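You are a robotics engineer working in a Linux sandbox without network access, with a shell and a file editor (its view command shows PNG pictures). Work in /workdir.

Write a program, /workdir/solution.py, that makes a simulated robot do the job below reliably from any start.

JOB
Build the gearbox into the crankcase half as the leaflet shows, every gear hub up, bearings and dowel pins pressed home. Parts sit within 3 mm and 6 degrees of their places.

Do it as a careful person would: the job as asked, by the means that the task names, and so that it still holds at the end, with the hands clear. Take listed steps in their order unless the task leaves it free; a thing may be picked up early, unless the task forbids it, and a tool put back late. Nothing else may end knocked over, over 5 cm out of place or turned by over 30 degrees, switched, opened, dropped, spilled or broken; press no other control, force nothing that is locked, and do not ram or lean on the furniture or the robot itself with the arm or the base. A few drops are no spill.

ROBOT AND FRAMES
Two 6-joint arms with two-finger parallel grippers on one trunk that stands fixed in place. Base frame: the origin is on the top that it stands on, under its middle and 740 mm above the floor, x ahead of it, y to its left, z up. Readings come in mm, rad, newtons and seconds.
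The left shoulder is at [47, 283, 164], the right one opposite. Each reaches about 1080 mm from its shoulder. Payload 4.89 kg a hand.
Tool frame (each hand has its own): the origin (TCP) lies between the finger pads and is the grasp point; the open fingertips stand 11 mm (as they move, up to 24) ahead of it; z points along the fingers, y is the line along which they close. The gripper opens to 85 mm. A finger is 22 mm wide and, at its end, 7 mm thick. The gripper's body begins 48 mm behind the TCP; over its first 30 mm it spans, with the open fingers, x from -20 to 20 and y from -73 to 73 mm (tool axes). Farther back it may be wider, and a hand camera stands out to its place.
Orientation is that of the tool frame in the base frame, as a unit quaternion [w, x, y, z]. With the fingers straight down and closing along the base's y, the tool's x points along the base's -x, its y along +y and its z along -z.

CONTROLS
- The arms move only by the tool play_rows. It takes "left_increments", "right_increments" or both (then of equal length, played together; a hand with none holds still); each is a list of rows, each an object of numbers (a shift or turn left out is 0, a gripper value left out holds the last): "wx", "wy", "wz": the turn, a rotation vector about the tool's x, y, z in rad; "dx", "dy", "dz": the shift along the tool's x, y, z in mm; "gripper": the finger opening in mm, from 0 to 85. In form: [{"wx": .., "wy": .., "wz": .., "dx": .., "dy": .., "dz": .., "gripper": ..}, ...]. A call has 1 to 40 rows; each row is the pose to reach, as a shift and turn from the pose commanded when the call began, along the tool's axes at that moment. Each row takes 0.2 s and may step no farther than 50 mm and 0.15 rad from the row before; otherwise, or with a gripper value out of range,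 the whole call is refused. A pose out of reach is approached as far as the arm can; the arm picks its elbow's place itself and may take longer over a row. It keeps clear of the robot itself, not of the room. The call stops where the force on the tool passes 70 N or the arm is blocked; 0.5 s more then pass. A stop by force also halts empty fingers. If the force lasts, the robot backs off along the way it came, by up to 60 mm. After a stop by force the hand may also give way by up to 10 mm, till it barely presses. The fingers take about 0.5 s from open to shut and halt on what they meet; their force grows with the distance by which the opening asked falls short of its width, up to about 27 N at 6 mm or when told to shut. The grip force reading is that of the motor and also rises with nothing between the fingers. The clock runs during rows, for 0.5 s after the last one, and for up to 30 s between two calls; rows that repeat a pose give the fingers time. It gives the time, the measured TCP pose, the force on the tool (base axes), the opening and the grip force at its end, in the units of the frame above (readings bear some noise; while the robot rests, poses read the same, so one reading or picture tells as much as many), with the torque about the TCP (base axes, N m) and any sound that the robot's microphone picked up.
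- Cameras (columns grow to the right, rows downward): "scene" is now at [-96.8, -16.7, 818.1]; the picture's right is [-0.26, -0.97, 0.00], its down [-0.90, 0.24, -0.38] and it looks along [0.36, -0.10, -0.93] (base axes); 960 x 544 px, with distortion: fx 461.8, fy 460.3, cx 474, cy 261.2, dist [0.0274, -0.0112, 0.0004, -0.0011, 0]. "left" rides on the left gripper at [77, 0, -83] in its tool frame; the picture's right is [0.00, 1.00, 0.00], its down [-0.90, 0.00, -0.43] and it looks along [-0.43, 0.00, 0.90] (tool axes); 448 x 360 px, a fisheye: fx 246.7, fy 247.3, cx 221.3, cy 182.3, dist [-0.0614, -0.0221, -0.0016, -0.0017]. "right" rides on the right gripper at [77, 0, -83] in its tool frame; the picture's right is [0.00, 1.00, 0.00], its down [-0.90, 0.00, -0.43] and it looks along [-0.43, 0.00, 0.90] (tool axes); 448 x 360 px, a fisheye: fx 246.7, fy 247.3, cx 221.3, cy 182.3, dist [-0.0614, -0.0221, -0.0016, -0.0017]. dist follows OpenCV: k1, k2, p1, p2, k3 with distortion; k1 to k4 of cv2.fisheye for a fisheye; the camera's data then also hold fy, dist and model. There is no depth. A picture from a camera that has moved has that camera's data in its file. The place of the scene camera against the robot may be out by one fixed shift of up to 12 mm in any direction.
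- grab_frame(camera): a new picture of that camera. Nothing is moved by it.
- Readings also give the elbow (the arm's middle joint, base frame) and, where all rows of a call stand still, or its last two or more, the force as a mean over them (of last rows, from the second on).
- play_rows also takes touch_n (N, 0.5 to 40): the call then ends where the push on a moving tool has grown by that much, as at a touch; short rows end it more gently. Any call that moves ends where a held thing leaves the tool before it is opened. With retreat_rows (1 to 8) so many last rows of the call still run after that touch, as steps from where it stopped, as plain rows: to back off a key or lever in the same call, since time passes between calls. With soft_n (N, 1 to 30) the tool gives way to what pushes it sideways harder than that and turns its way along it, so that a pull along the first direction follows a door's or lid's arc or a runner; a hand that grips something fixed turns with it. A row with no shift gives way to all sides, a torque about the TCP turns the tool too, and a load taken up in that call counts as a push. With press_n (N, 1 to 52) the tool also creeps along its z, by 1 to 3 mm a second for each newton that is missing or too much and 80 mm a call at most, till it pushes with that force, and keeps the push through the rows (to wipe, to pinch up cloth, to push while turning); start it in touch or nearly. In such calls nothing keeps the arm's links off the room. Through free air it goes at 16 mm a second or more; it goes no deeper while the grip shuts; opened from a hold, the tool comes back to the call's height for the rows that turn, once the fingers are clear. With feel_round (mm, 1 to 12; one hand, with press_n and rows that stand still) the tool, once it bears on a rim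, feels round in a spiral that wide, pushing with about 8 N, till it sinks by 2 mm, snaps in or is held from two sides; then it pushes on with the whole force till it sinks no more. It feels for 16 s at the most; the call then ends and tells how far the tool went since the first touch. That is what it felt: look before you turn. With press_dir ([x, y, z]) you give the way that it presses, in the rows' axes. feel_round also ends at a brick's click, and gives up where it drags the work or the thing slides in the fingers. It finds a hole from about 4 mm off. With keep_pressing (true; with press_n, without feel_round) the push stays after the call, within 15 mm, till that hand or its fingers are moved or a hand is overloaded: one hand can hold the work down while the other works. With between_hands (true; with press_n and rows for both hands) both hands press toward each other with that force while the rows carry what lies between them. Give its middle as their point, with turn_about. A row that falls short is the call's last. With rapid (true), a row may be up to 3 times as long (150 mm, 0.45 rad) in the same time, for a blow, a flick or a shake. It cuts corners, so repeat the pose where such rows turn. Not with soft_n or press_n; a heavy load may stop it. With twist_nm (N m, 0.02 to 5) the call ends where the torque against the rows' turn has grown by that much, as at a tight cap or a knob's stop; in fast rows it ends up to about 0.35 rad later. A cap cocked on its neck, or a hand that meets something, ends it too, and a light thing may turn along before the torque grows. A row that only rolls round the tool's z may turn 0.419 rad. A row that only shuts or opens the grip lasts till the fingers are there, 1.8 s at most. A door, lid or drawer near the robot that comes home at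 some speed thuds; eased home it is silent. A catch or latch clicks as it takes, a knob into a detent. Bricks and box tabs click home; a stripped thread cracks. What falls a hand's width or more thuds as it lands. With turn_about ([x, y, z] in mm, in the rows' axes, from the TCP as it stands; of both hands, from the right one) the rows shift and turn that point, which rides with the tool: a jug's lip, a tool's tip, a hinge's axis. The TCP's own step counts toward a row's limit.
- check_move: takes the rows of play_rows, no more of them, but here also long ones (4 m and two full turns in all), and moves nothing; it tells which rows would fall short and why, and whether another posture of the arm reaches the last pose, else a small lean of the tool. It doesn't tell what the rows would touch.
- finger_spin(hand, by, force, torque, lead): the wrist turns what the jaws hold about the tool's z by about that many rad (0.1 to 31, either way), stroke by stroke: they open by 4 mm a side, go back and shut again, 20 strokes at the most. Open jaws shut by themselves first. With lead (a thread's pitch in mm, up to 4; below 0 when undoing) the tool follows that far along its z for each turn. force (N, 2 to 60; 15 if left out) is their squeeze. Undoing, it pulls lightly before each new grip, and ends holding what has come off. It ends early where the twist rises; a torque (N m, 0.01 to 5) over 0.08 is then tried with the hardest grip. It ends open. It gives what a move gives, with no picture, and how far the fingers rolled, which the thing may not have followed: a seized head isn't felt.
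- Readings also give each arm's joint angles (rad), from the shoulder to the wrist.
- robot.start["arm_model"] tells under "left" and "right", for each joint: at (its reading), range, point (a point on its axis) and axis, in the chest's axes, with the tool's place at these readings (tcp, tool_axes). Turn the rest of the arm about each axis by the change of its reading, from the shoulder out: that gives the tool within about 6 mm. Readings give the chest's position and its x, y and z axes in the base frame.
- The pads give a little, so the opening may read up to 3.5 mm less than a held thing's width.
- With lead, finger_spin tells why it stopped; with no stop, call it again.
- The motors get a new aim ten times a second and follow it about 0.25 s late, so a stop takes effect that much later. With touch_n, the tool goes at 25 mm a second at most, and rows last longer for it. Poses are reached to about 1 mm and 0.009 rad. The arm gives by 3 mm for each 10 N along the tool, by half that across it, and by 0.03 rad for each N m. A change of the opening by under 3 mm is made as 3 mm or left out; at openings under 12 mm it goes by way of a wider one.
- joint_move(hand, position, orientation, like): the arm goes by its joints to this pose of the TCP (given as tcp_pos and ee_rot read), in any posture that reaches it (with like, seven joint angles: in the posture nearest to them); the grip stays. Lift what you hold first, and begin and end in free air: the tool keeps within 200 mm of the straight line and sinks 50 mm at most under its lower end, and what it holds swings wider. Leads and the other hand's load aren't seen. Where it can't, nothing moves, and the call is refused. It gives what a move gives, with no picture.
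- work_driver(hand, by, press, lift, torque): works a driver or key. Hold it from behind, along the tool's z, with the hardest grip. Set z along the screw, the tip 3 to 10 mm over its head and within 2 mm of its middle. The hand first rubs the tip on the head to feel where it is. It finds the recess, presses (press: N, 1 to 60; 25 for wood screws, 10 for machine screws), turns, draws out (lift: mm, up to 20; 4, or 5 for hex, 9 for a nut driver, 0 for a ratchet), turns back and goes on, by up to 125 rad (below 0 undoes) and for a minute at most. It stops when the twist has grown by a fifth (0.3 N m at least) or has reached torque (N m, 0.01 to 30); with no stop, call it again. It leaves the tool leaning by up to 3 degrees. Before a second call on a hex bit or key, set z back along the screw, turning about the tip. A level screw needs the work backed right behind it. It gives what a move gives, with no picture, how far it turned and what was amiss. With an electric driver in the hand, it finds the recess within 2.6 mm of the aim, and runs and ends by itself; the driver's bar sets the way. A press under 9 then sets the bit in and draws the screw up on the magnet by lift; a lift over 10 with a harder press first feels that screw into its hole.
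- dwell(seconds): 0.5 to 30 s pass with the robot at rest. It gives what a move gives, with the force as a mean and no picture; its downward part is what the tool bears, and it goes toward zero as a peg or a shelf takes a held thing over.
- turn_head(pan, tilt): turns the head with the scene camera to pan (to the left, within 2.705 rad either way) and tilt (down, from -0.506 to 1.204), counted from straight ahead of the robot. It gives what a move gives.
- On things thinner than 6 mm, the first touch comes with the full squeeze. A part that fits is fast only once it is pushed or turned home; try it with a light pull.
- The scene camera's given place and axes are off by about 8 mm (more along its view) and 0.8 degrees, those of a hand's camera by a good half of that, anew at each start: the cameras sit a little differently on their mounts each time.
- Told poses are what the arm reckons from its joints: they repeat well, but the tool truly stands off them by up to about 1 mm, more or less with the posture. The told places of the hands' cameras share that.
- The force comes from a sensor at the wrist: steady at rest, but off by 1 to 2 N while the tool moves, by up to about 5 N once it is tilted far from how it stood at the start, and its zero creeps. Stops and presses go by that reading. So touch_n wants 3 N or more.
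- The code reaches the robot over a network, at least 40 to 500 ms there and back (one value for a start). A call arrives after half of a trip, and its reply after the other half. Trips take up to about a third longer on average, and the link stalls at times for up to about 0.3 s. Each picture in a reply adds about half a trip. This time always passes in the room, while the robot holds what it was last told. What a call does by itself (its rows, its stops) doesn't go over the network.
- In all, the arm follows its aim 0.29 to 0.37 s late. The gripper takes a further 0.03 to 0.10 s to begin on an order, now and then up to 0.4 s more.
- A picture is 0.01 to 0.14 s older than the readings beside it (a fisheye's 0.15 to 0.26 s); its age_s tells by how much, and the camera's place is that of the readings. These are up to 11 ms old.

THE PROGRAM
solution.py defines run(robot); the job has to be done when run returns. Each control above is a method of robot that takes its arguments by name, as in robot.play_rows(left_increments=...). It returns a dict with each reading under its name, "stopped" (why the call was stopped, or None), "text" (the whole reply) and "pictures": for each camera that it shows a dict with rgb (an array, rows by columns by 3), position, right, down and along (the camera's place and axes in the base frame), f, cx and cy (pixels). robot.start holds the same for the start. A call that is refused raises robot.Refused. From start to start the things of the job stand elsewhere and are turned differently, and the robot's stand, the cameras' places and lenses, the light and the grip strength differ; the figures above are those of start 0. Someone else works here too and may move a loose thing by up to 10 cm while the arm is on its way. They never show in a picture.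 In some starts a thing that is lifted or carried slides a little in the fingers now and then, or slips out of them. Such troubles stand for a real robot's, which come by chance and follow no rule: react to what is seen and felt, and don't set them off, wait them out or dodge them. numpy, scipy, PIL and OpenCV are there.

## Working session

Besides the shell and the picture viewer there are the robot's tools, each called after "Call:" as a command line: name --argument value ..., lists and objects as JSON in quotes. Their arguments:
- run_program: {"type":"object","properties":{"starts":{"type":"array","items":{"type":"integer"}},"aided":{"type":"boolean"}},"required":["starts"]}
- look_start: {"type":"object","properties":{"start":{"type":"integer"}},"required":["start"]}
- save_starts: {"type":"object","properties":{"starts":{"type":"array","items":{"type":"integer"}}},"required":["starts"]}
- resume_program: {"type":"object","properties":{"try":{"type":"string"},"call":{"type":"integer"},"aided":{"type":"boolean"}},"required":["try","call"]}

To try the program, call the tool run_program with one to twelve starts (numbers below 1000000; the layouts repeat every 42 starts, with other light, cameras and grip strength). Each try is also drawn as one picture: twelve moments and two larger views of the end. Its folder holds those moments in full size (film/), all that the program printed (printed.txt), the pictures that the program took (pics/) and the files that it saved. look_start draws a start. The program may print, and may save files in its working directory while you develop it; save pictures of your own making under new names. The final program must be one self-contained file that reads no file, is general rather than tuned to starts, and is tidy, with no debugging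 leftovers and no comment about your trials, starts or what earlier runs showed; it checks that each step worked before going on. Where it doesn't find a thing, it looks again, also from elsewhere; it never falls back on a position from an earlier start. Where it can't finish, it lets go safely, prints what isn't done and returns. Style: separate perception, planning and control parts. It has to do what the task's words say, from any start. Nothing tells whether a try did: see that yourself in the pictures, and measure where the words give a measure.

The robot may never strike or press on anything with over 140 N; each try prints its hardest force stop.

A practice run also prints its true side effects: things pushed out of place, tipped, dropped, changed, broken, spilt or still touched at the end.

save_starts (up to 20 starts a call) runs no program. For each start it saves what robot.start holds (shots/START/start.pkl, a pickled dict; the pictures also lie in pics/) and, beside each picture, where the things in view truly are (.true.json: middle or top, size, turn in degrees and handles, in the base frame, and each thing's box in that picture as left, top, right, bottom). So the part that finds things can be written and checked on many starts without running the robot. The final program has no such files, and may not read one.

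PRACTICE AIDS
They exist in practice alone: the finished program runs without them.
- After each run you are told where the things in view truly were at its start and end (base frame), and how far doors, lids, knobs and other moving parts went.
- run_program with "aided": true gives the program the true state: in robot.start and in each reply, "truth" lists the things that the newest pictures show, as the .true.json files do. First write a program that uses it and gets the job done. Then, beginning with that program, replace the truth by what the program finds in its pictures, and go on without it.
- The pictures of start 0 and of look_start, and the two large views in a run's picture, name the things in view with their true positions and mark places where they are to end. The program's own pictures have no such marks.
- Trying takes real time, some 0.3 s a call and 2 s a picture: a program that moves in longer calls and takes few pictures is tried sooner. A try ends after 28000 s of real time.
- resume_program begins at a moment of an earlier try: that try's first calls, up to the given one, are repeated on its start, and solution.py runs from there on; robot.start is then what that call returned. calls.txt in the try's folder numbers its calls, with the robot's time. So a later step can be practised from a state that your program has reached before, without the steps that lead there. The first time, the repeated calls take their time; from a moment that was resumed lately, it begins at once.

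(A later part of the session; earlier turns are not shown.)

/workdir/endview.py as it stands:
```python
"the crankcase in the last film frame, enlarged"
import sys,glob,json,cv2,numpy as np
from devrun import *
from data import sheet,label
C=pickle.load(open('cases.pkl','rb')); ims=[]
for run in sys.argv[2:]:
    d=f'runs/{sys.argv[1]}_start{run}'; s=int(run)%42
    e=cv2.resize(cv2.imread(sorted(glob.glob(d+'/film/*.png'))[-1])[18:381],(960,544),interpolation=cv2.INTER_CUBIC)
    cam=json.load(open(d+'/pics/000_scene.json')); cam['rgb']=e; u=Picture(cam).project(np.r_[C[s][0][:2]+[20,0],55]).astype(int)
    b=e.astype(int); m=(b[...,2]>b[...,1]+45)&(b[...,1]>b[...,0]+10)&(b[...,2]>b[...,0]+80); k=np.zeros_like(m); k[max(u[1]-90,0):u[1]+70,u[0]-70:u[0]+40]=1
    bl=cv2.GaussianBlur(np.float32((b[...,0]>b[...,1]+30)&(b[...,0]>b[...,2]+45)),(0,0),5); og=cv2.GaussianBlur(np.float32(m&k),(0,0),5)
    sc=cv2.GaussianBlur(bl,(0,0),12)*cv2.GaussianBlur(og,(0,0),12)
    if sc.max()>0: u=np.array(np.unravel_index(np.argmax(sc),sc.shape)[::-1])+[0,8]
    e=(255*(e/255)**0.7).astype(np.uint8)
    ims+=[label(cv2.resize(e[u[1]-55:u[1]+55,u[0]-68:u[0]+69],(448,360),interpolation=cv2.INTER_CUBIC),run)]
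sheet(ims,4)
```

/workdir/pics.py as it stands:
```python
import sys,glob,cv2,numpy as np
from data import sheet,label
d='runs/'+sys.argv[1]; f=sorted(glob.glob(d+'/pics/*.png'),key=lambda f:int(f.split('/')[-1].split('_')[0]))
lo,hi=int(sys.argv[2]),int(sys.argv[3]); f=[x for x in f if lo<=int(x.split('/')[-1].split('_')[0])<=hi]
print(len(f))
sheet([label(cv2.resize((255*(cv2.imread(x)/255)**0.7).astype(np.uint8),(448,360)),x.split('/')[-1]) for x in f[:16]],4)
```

View /workdir/v/a.png

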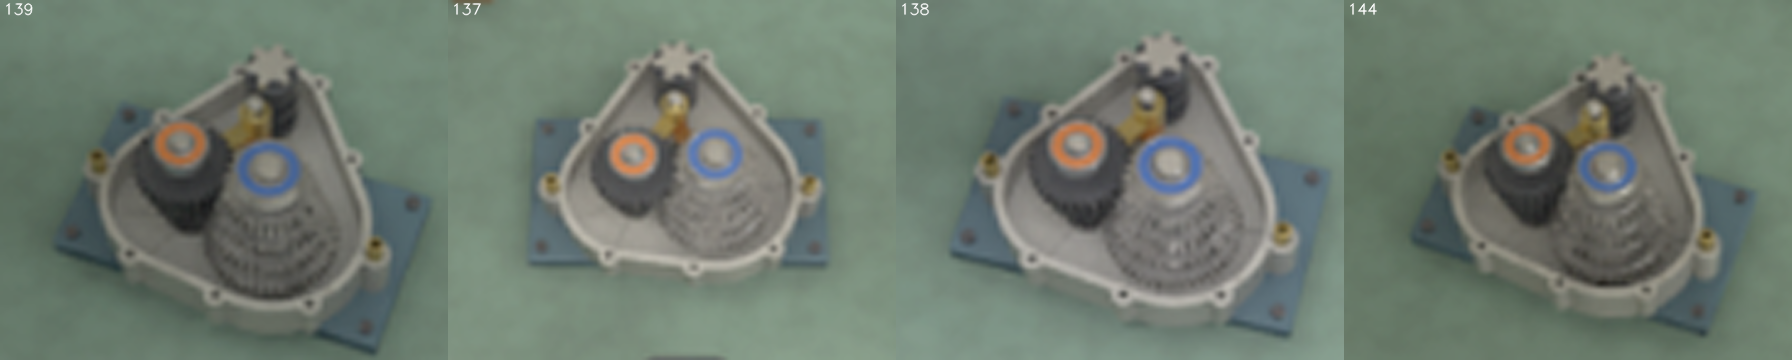

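Call:
run_program --starts '[146,147,148,149,150,151,152,153,154,155,156,157]'

```text
start 146: the program ran to its end; ended at 872 s after 446 calls; force stops 0; side effects: none; picture: runs/037_start146/film.png
truly, at the start (base frame, mm): smallest black gear middle [323.0, 62.0, 9.0], turned 84.0 degrees; largest silver gear middle [331.0, -350.0, 9.0], turned -79.0 degrees; small black gear middle [143.0, 205.0, 9.0], turned -74.0 degrees; large silver gear middle [91.0, -55.0, 9.0], turned -3.0 degrees; large black gear middle [124.0, 130.0, 9.0], turned 56.0 degrees; small silver gear middle [78.0, -215.0, 9.0], turned 160.0 degrees; largest black gear middle [410.0, 344.0, 9.0], turned 130.0 degrees; smallest silver gear middle [432.0, -323.0, 9.0], turned 38.0 degrees; wide shift fork middle [265.0, -148.0, 8.0], turned 8.0 degrees; narrow shift fork middle [325.0, -58.0, 8.0], turned -121.0 degrees; shift drum middle [222.0, 415.0, 35.0], turned 119.0 degrees; small ball bearing middle [290.0, 276.0, 5.0], turned 47.0 degrees; large ball bearing middle [201.0, -217.0, 6.0], turned 15.0 degrees; dowel pin middle [352.0, 232.0, 5.0], turned -173.0 degrees; gearbox leaflet middle [533.0, 58.0, 133.0], turned -85.0 degrees; red spring middle [393.0, -495.0, 14.0], turned 90.0 degrees
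truly, at the end (base frame, mm): 
The gearbox is built.

start 147: the program ran to its end; ended at 1075 s after 546 calls; force stops 0; side effects: none; picture: runs/037_start147/film.png
truly, at the start (base frame, mm): smallest black gear middle [401.0, 330.0, 9.0], turned 83.0 degrees; largest silver gear middle [149.0, -133.0, 9.0], turned 25.0 degrees; small black gear middle [116.0, 282.0, 9.0], turned 59.0 degrees; large silver gear middle [385.0, -7.0, 9.0], turned 8.0 degrees; large black gear middle [94.0, 189.0, 9.0], turned -94.0 degrees; small silver gear middle [250.0, -271.0, 9.0], turned -128.0 degrees; largest black gear middle [322.0, 302.0, 9.0], turned 102.0 degrees; smallest silver gear middle [406.0, -200.0, 9.0], turned -175.0 degrees; wide shift fork middle [86.0, 88.0, 8.0], turned -73.0 degrees; narrow shift fork middle [360.0, 169.0, 8.0], turned -67.0 degrees; shift drum middle [517.0, 413.0, 35.0], turned -43.0 degrees; small ball bearing middle [219.0, 340.0, 5.0], turned 140.0 degrees; large ball bearing middle [300.0, 39.0, 6.0], turned 169.0 degrees; dowel pin middle [306.0, 363.0, 5.0], turned -66.0 degrees; dowel pin middle [359.0, 80.0, 5.0], turned 177.0 degrees; gearbox leaflet middle [542.0, 100.0, 133.0], turned -90.0 degrees
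truly, at the end (base frame, mm): 
the largest black gear is not where it was; trying again
the large ball bearing does not go into its place; trying again
The gearbox is built.

start 148: the program ran to its end; ended at 956 s after 479 calls; force stops 0; side effects: none; picture: runs/037_start148/film.png
truly, at the start (base frame, mm): smallest black gear middle [117.0, 307.0, 9.0], turned 52.0 degrees; largest silver gear middle [344.0, -204.0, 9.0], turned 101.0 degrees; small black gear middle [322.0, 483.0, 9.0], turned 90.0 degrees; large silver gear middle [194.0, -131.0, 9.0], turned 12.0 degrees; large black gear middle [281.0, 320.0, 9.0], turned -154.0 degrees; small silver gear middle [457.0, -161.0, 9.0], turned -92.0 degrees; largest black gear middle [371.0, 392.0, 9.0], turned 117.0 degrees; smallest silver gear middle [149.0, 72.0, 9.0], turned -5.0 degrees; wide shift fork middle [393.0, 52.0, 8.0], turned -31.0 degrees; narrow shift fork middle [419.0, 178.0, 8.0], turned -88.0 degrees; shift drum middle [276.0, 399.0, 35.0], turned -61.0 degrees; small ball bearing middle [346.0, 228.0, 5.0], turned 110.0 degrees; large ball bearing middle [246.0, -233.0, 6.0], turned 118.0 degrees; dowel pin middle [511.0, 386.0, 5.0], turned -137.0 degrees; dowel pin middle [268.0, 499.0, 5.0], turned 52.0 degrees; gearbox leaflet middle [592.0, 100.0, 133.0], turned -90.0 degrees
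truly, at the end (base frame, mm): 
the largest silver gear is not where it was; trying again
the largest silver gear has slipped out; trying again
The gearbox is built.

start 149: the program ran to its end; ended at 814 s after 401 calls; force stops 1, the hardest at 70 N; side effects: none; picture: runs/037_start149/film.png
truly, at the start (base frame, mm): smallest black gear middle [172.0, 262.0, 9.0], turned 137.0 degrees; largest silver gear middle [421.0, -161.0, 9.0], turned 7.0 degrees; small black gear middle [479.0, 317.0, 9.0], turned -131.0 degrees; large silver gear middle [223.0, -17.0, 9.0], turned -90.0 degrees; large black gear middle [326.0, 39.0, 9.0], turned -126.0 degrees; small silver gear middle [211.0, -162.0, 9.0], turned -70.0 degrees; largest black gear middle [421.0, 405.0, 9.0], turned 1.0 degrees; smallest silver gear middle [175.0, 135.0, 9.0], turned -148.0 degrees; wide shift fork middle [482.0, 147.0, 8.0], turned -71.0 degrees; narrow shift fork middle [361.0, 542.0, 8.0], turned -30.0 degrees; shift drum middle [426.0, 225.0, 35.0], turned 28.0 degrees; small ball bearing middle [519.0, 550.0, 5.0], turned -39.0 degrees; large ball bearing middle [403.0, 32.0, 6.0], turned 37.0 degrees; dowel pin middle [546.0, 480.0, 5.0], turned 109.0 degrees; dowel pin middle [225.0, 524.0, 5.0], turned -129.0 degrees; gearbox leaflet middle [635.0, 209.0, 133.0], turned -89.0 degrees
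truly, at the end (base frame, mm): 
The gearbox is built.

start 150: the program ran to its end; ended at 1255 s after 587 calls; force stops 0; side effects: none; picture: runs/037_start150/film.png
truly, at the start (base frame, mm): smallest black gear middle [473.0, 483.0, 9.0], turned -29.0 degrees; largest silver gear middle [214.0, -92.0, 9.0], turned 165.0 degrees; small black gear middle [483.0, 211.0, 9.0], turned 115.0 degrees; large silver gear middle [378.0, -19.0, 9.0], turned 0.0 degrees; large black gear middle [371.0, 526.0, 9.0], turned -37.0 degrees; small silver gear middle [478.0, 133.0, 9.0], turned -96.0 degrees; largest black gear middle [397.0, 631.0, 9.0], turned 32.0 degrees; smallest silver gear middle [501.0, -158.0, 9.0], turned -108.0 degrees; wide shift fork middle [126.0, 194.0, 8.0], turned 78.0 degrees; narrow shift fork middle [255.0, 391.0, 8.0], turned 126.0 degrees; shift drum middle [197.0, 286.0, 35.0], turned 44.0 degrees; small ball bearing middle [178.0, 448.0, 5.0], turned 76.0 degrees; large ball bearing middle [457.0, -74.0, 6.0], turned -86.0 degrees; dowel pin middle [376.0, 378.0, 5.0], turned 97.0 degrees; dowel pin middle [529.0, 475.0, 5.0], turned 7.0 degrees; gearbox leaflet middle [637.0, 141.0, 133.0], turned -89.0 degrees
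truly, at the end (base frame, mm): 
the small black gear has slipped out; trying again
the wide shift fork lies otherwise than thought; trying again
the wide shift fork has slipped out; trying again
the wide shift fork lies otherwise than thought; trying again
the shift drum has slipped out; trying again
the grip on the small ball bearing is not right; trying again
The gearbox is built.

start 151: the program ran to its end; ended at 1129 s after 534 calls; force stops 0; side effects: none; picture: runs/037_start151/film.png
truly, at the start (base frame, mm): smallest black gear middle [364.0, 20.0, 9.0], turned 19.0 degrees; largest silver gear middle [350.0, -507.0, 9.0], turned 176.0 degrees; small black gear middle [44.0, -79.0, 9.0], turned 73.0 degrees; large silver gear middle [230.0, -412.0, 9.0], turned 125.0 degrees; large black gear middle [308.0, 176.0, 9.0], turned 161.0 degrees; small silver gear middle [142.0, -558.0, 9.0], turned -77.0 degrees; largest black gear middle [423.0, 176.0, 9.0], turned -11.0 degrees; smallest silver gear middle [328.0, -115.0, 9.0], turned 63.0 degrees; wide shift fork middle [353.0, -294.0, 8.0], turned -107.0 degrees; narrow shift fork middle [210.0, -27.0, 8.0], turned 143.0 degrees; shift drum middle [431.0, 71.0, 35.0], turned 171.0 degrees; small ball bearing middle [209.0, 132.0, 5.0], turned -88.0 degrees; large ball bearing middle [356.0, -416.0, 6.0], turned -9.0 degrees; dowel pin middle [233.0, 83.0, 5.0], turned -56.0 degrees; dowel pin middle [295.0, -22.0, 5.0], turned -15.0 degrees; bright steel plate middle [223.0, -762.0, 10.0], turned 97.0 degrees
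truly, at the end (base frame, mm): smallest black gear middle [205.0, -166.0, 35.0], turned 146.0 degrees; largest silver gear middle [205.0, -218.0, 35.0], turned -105.0 degrees; small black gear middle [205.0, -165.0, 52.0], turned 123.0 degrees; large silver gear middle [205.0, -218.0, 52.0], turned 35.0 degrees; large black gear middle [205.0, -165.0, 69.0], turned -58.0 degrees; small silver gear middle [205.0, -218.0, 69.0], turned 15.0 degrees; largest black gear middle [205.0, -166.0, 86.0], turned 127.0 degrees; smallest silver gear middle [205.0, -218.0, 86.0], turned 154.0 degrees; wide shift fork middle [230.0, -204.0, 61.0], turned -150.0 degrees; narrow shift fork middle [231.0, -180.0, 78.0], turned 151.0 degrees; shift drum middle [280.0, -191.0, 58.0], turned 161.0 degrees; small ball bearing middle [205.0, -166.0, 100.0], turned -87.0 degrees; large ball bearing middle [205.0, -218.0, 101.0], turned 56.0 degrees; dowel pin middle [205.0, -283.0, 50.0], turned 72.0 degrees; dowel pin middle [205.0, -109.0, 50.0], turned 78.0 degrees
the smallest black gear has slipped out; trying again
the smallest black gear is not where it was; trying again
the small silver gear has slipped out; trying again
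The gearbox is built.

start 152: the program ran to its end; ended at 1096 s after 482 calls; force stops 0; side effects: none; picture: runs/037_start152/film.png
truly, at the start (base frame, mm): smallest black gear middle [127.0, 243.0, 9.0], turned -84.0 degrees; largest silver gear middle [305.0, -514.0, 9.0], turned 80.0 degrees; small black gear middle [64.0, -68.0, 9.0], turned -175.0 degrees; large silver gear middle [95.0, -223.0, 9.0], turned -71.0 degrees; large black gear middle [365.0, -130.0, 9.0], turned -61.0 degrees; small silver gear middle [232.0, -359.0, 9.0], turned -37.0 degrees; largest black gear middle [97.0, 123.0, 9.0], turned -132.0 degrees; smallest silver gear middle [323.0, -235.0, 9.0], turned -143.0 degrees; wide shift fork middle [447.0, 153.0, 8.0], turned -14.0 degrees; narrow shift fork middle [324.0, 68.0, 8.0], turned 156.0 degrees; shift drum middle [238.0, -269.0, 35.0], turned -55.0 degrees; small ball bearing middle [337.0, -36.0, 5.0], turned 8.0 degrees; large ball bearing middle [346.0, -334.0, 6.0], turned 16.0 degrees; dowel pin middle [245.0, 138.0, 5.0], turned -154.0 degrees; dowel pin middle [363.0, 208.0, 5.0], turned -50.0 degrees; gearbox leaflet middle [546.0, -117.0, 133.0], turned -91.0 degrees
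truly, at the end (base frame, mm): smallest black gear middle [205.0, -66.0, 35.0], turned -153.0 degrees; largest silver gear middle [205.0, -118.0, 35.0], turned 147.0 degrees; small black gear middle [205.0, -66.0, 52.0], turned 145.0 degrees; large silver gear middle [205.0, -118.0, 52.0], turned 94.0 degrees; large black gear middle [205.0, -65.0, 69.0], turned -2.0 degrees; small silver gear middle [205.0, -118.0, 69.0], turned -167.0 degrees; largest black gear middle [205.0, -66.0, 86.0], turned 174.0 degrees; smallest silver gear middle [205.0, -118.0, 86.0], turned -72.0 degrees; wide shift fork middle [230.0, -104.0, 61.0], turned -150.0 degrees; narrow shift fork middle [231.0, -80.0, 78.0], turned 150.0 degrees; shift drum middle [280.0, -92.0, 58.0], turned -115.0 degrees; small ball bearing middle [205.0, -66.0, 100.0], turned -2.0 degrees; large ball bearing middle [205.0, -118.0, 101.0], turned 86.0 degrees; dowel pin middle [205.0, -183.0, 50.0], turned -25.0 degrees; dowel pin middle [205.0, -9.0, 50.0], turned 93.0 degrees
the narrow shift fork is not where it was; trying again
the largest black gear has slipped out; trying again
The gearbox is built.

start 153: the program ran to its end; ended at 1169 s after 581 calls; force stops 0; side effects: none; picture: runs/037_start153/film.png
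truly, at the start (base frame, mm): smallest black gear middle [338.0, 239.0, 9.0], turned -122.0 degrees; largest silver gear middle [429.0, -410.0, 9.0], turned 154.0 degrees; small black gear middle [397.0, 254.0, 9.0], turned 163.0 degrees; large silver gear middle [254.0, -282.0, 9.0], turned -109.0 degrees; large black gear middle [294.0, 57.0, 9.0], turned 177.0 degrees; small silver gear middle [287.0, -476.0, 9.0], turned 138.0 degrees; largest black gear middle [123.0, 269.0, 9.0], turned -141.0 degrees; smallest silver gear middle [88.0, -232.0, 9.0], turned 58.0 degrees; wide shift fork middle [386.0, -23.0, 8.0], turned 96.0 degrees; narrow shift fork middle [164.0, 146.0, 8.0], turned -122.0 degrees; shift drum middle [212.0, 60.0, 35.0], turned -104.0 degrees; small ball bearing middle [202.0, 240.0, 5.0], turned 154.0 degrees; large ball bearing middle [338.0, -107.0, 6.0], turned 160.0 degrees; dowel pin middle [73.0, -117.0, 5.0], turned 20.0 degrees; dowel pin middle [138.0, 61.0, 5.0], turned -84.0 degrees; gearbox leaflet middle [542.0, -100.0, 133.0], turned -90.0 degrees
truly, at the end (base frame, mm): 
the small black gear has slipped out; trying again
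The gearbox is built.

start 154: the program ran to its end; ended at 1586 s after 517 calls; force stops 0; side effects: none; picture: runs/037_start154/film.png
truly, at the start (base frame, mm): smallest black gear middle [86.0, 137.0, 9.0], turned -148.0 degrees; largest silver gear middle [285.0, -365.0, 9.0], turned 158.0 degrees; small black gear middle [312.0, 301.0, 9.0], turned -172.0 degrees; large silver gear middle [88.0, -127.0, 9.0], turned -115.0 degrees; large black gear middle [4.0, 244.0, 9.0], turned 117.0 degrees; small silver gear middle [51.0, -233.0, 9.0], turned -106.0 degrees; largest black gear middle [473.0, 302.0, 9.0], turned 145.0 degrees; smallest silver gear middle [311.0, -179.0, 9.0], turned -57.0 degrees; wide shift fork middle [220.0, -226.0, 8.0], turned -143.0 degrees; narrow shift fork middle [371.0, -1.0, 8.0], turned -126.0 degrees; shift drum middle [81.0, 32.0, 35.0], turned 3.0 degrees; small ball bearing middle [278.0, 167.0, 5.0], turned -7.0 degrees; large ball bearing middle [436.0, -300.0, 6.0], turned 29.0 degrees; dowel pin middle [319.0, 214.0, 5.0], turned -75.0 degrees; dowel pin middle [285.0, 384.0, 5.0], turned 34.0 degrees; gearbox leaflet middle [538.0, -6.0, 133.0], turned -90.0 degrees
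truly, at the end (base frame, mm): smallest black gear middle [205.0, 35.0, 35.0], turned -28.0 degrees; largest silver gear middle [205.0, -18.0, 35.0], turned 145.0 degrees; small black gear middle [205.0, 34.0, 52.0], turned -112.0 degrees; large silver gear middle [205.0, -18.0, 52.0], turned -74.0 degrees; large black gear middle [205.0, 34.0, 69.0], turned -113.0 degrees; small silver gear middle [205.0, -18.0, 69.0], turned -105.0 degrees; largest black gear middle [205.0, 34.0, 86.0], turned 25.0 degrees; smallest silver gear middle [205.0, -19.0, 86.0], turned 33.0 degrees; wide shift fork middle [230.0, -4.0, 61.0], turned -150.0 degrees; narrow shift fork middle [231.0, 20.0, 78.0], turned 150.0 degrees; shift drum middle [280.0, 8.0, 58.0], turned -30.0 degrees; small ball bearing middle [205.0, 34.0, 100.0], turned -7.0 degrees; large ball bearing middle [205.0, -18.0, 101.0], turned 99.0 degrees; dowel pin middle [205.0, -83.0, 50.0], turned -33.0 degrees; dowel pin middle [205.0, 91.0, 50.0], turned 79.0 degrees
the shift drum is not where it was; trying again
the left arm has no way there; trying again
the shift drum is not where it was; trying again
the left arm has no way there; trying again
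the left arm has no way there; trying again
the shift drum is not where it was; trying again
the shift drum is not where it was; trying again
The gearbox is built.

start 155: the program ran to its end; ended at 997 s after 508 calls; force stops 0; side effects: none; picture: runs/037_start155/film.png
truly, at the start (base frame, mm): smallest black gear middle [65.0, 257.0, 9.0], turned -23.0 degrees; largest silver gear middle [389.0, -520.0, 9.0], turned -176.0 degrees; small black gear middle [240.0, -261.0, 9.0], turned 7.0 degrees; large silver gear middle [328.0, -353.0, 9.0], turned 85.0 degrees; large black gear middle [291.0, 138.0, 9.0], turned -64.0 degrees; small silver gear middle [450.0, -355.0, 9.0], turned 155.0 degrees; largest black gear middle [395.0, 220.0, 9.0], turned -4.0 degrees; smallest silver gear middle [325.0, 35.0, 9.0], turned -174.0 degrees; wide shift fork middle [231.0, -370.0, 8.0], turned 165.0 degrees; narrow shift fork middle [380.0, -83.0, 8.0], turned -113.0 degrees; shift drum middle [188.0, 77.0, 35.0], turned -167.0 degrees; small ball bearing middle [86.0, -6.0, 5.0], turned -114.0 degrees; large ball bearing middle [351.0, -186.0, 6.0], turned 15.0 degrees; dowel pin middle [277.0, 259.0, 5.0], turned 32.0 degrees; dowel pin middle [227.0, 240.0, 5.0], turned -75.0 degrees; gearbox leaflet middle [536.0, -68.0, 133.0], turned -88.0 degrees
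truly, at the end (base frame, mm): 
the narrow shift fork has slipped out; trying again
the small ball bearing is not where it was; trying again
the small ball bearing is not where it was; trying again
the small ball bearing is not where it was; trying again
the small ball bearing is not where it was; trying again
the small ball bearing lies otherwise than thought; trying again
The gearbox is built.

start 156: the program ran to its end; ended at 924 s after 464 calls; force stops 0; side effects: none; picture: runs/037_start156/film.png
truly, at the start (base frame, mm): smallest black gear middle [476.0, 255.0, 9.0], turned -1.0 degrees; largest silver gear middle [340.0, -386.0, 9.0], turned 157.0 degrees; small black gear middle [329.0, 310.0, 9.0], turned -7.0 degrees; large silver gear middle [84.0, -106.0, 9.0], turned 163.0 degrees; large black gear middle [78.0, 227.0, 9.0], turned 31.0 degrees; small silver gear middle [170.0, -366.0, 9.0], turned -153.0 degrees; largest black gear middle [205.0, 207.0, 9.0], turned -101.0 degrees; smallest silver gear middle [189.0, -273.0, 9.0], turned 154.0 degrees; wide shift fork middle [358.0, -75.0, 8.0], turned 152.0 degrees; narrow shift fork middle [385.0, 52.0, 8.0], turned 103.0 degrees; shift drum middle [366.0, -151.0, 35.0], turned -102.0 degrees; small ball bearing middle [303.0, 123.0, 5.0], turned 17.0 degrees; large ball bearing middle [197.0, -195.0, 6.0], turned -44.0 degrees; dowel pin middle [298.0, 387.0, 5.0], turned 114.0 degrees; dowel pin middle [438.0, 370.0, 5.0], turned 125.0 degrees; gearbox leaflet middle [553.0, -40.0, 133.0], turned -90.0 degrees
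truly, at the end (base frame, mm): smallest black gear middle [205.0, 34.0, 35.0], turned 37.0 degrees; largest silver gear middle [205.0, -18.0, 35.0], turned -132.0 degrees; small black gear middle [205.0, 34.0, 52.0], turned 83.0 degrees; large silver gear middle [205.0, -19.0, 52.0], turned -155.0 degrees; large black gear middle [205.0, 34.0, 69.0], turned -9.0 degrees; small silver gear middle [205.0, -18.0, 69.0], turned 68.0 degrees; largest black gear middle [205.0, 34.0, 86.0], turned -141.0 degrees; smallest silver gear middle [205.0, -19.0, 86.0], turned 145.0 degrees; wide shift fork middle [230.0, -4.0, 61.0], turned -150.0 degrees; narrow shift fork middle [231.0, 20.0, 78.0], turned 150.0 degrees; shift drum middle [280.0, 8.0, 58.0], turned -142.0 degrees; small ball bearing middle [205.0, 34.0, 100.0], turned 18.0 degrees; large ball bearing middle [205.0, -18.0, 101.0], turned 28.0 degrees; dowel pin middle [205.0, -83.0, 50.0], turned -18.0 degrees; dowel pin middle [205.0, 91.0, 50.0], turned 106.0 degrees
The gearbox is built.

start 157: the program ran to its end; ended at 1109 s after 614 calls; force stops 0; side effects: none; picture: runs/037_start157/film.png
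truly, at the start (base frame, mm): smallest black gear middle [404.0, 141.0, 9.0], turned -22.0 degrees; largest silver gear middle [385.0, -270.0, 9.0], turned -151.0 degrees; small black gear middle [452.0, 353.0, 9.0], turned 113.0 degrees; large silver gear middle [264.0, -45.0, 9.0], turned 82.0 degrees; large black gear middle [329.0, 294.0, 9.0], turned 140.0 degrees; small silver gear middle [126.0, -153.0, 9.0], turned -138.0 degrees; largest black gear middle [355.0, 393.0, 9.0], turned 106.0 degrees; smallest silver gear middle [282.0, -158.0, 9.0], turned -53.0 degrees; wide shift fork middle [411.0, 56.0, 8.0], turned -97.0 degrees; narrow shift fork middle [404.0, -86.0, 8.0], turned 126.0 degrees; shift drum middle [224.0, 364.0, 35.0], turned -165.0 degrees; small ball bearing middle [133.0, 262.0, 5.0], turned -72.0 degrees; large ball bearing middle [222.0, -261.0, 6.0], turned 130.0 degrees; dowel pin middle [441.0, 462.0, 5.0], turned -63.0 degrees; dowel pin middle [518.0, 341.0, 5.0], turned 148.0 degrees; gearbox leaflet middle [590.0, 85.0, 133.0], turned -92.0 degrees
truly, at the end (base frame, mm): smallest black gear middle [255.0, 134.0, 35.0], turned 105.0 degrees; largest silver gear middle [255.0, 82.0, 35.0], turned -119.0 degrees; small black gear middle [255.0, 134.0, 52.0], turned -87.0 degrees; large silver gear middle [255.0, 82.0, 52.0], turned 125.0 degrees; large black gear middle [255.0, 134.0, 69.0], turned -113.0 degrees; small silver gear middle [255.0, 81.0, 69.0], turned -86.0 degrees; largest black gear middle [255.0, 134.0, 86.0], turned 135.0 degrees; smallest silver gear middle [255.0, 81.0, 86.0], turned 8.0 degrees; narrow shift fork middle [281.0, 120.0, 78.0], turned 150.0 degrees; shift drum middle [330.0, 108.0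, 58.0], turned 160.0 degrees; small ball bearing middle [255.0, 134.0, 100.0], turned -72.0 degrees; large ball bearing middle [255.0, 82.0, 101.0], turned -154.0 degrees; dowel pin middle [255.0, 191.0, 50.0], turned 37.0 degrees; dowel pin middle [254.0, 21.0, 53.0], turned -13.0 degrees
the fingers met something beside the largest silver gear; trying again
the small black gear has slipped out; trying again
the large ball bearing does not go into its place; trying again
The gearbox is built.
```

```bash
cd /workdir; python endview.py 037 146 147 148 149 150 153 155 157; cp v/a.png v/b.png; ls runs/037_start157/pics | grep png | tail -9 | tr '\n' ' '; python pics.py 037_start157 600 900; tail -75 runs/037_start157/calls.txt | awk '{printf "%s:%s%s ", $1,$2,substr($4,1,1)}'
```

```text
496_left.png 581_left.png 583_left.png 594_left.png 619_left.png 628_left.png 630_left.png 640_left.png 650_left.png 5
540:985.9p 541:987.4p 542:994.6p 543:996.5p 544:997.6p 545:997.7g 546:998.7p 547:999.5p 548:1001.5p 549:1002.5p 550:1004.0p 551:1005.5p 552:1007.2p 553:1008.7p 554:1009.9p 555:1011.2p 556:1012.6p 557:1013.9p 558:1014.9p 559:1015.8p 560:1016.7p 561:1017.5p 562:1018.4p 563:1019.3p 564:1020.2p 565:1021.1p 566:1022.4p 567:1024.1p 568:1027.1p 569:1027.2g 570:1028.1p 571:1029.0p 572:1030.5p 573:1032.0p 574:1034.4p 575:1035.5p 576:1037.0p 577:1044.1p 578:1044.2g 579:1046.4p 580:1046.5g 581:1048.1p 582:1049.0p 583:1050.8p 584:1052.8p 585:1053.7p 586:1054.9p 587:1056.6p 588:1069.8p 589:1070.9p 590:1070.9g 591:1071.9p 592:1072.8p 593:1074.7p 594:1075.5p 595:1076.4p 596:1078.1p 597:1079.7p 598:1082.5p 599:1082.6g 600:1083.6p 601:1084.4p 602:1085.9p 603:1087.8p 604:1090.3p 605:1091.6p 606:1093.4p 607:1094.5p 608:1096.0p 609:1097.9p 610:1100.8p 611:1102.0p 612:1103.5p 613:1107.4p 614:1108.7p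 
```

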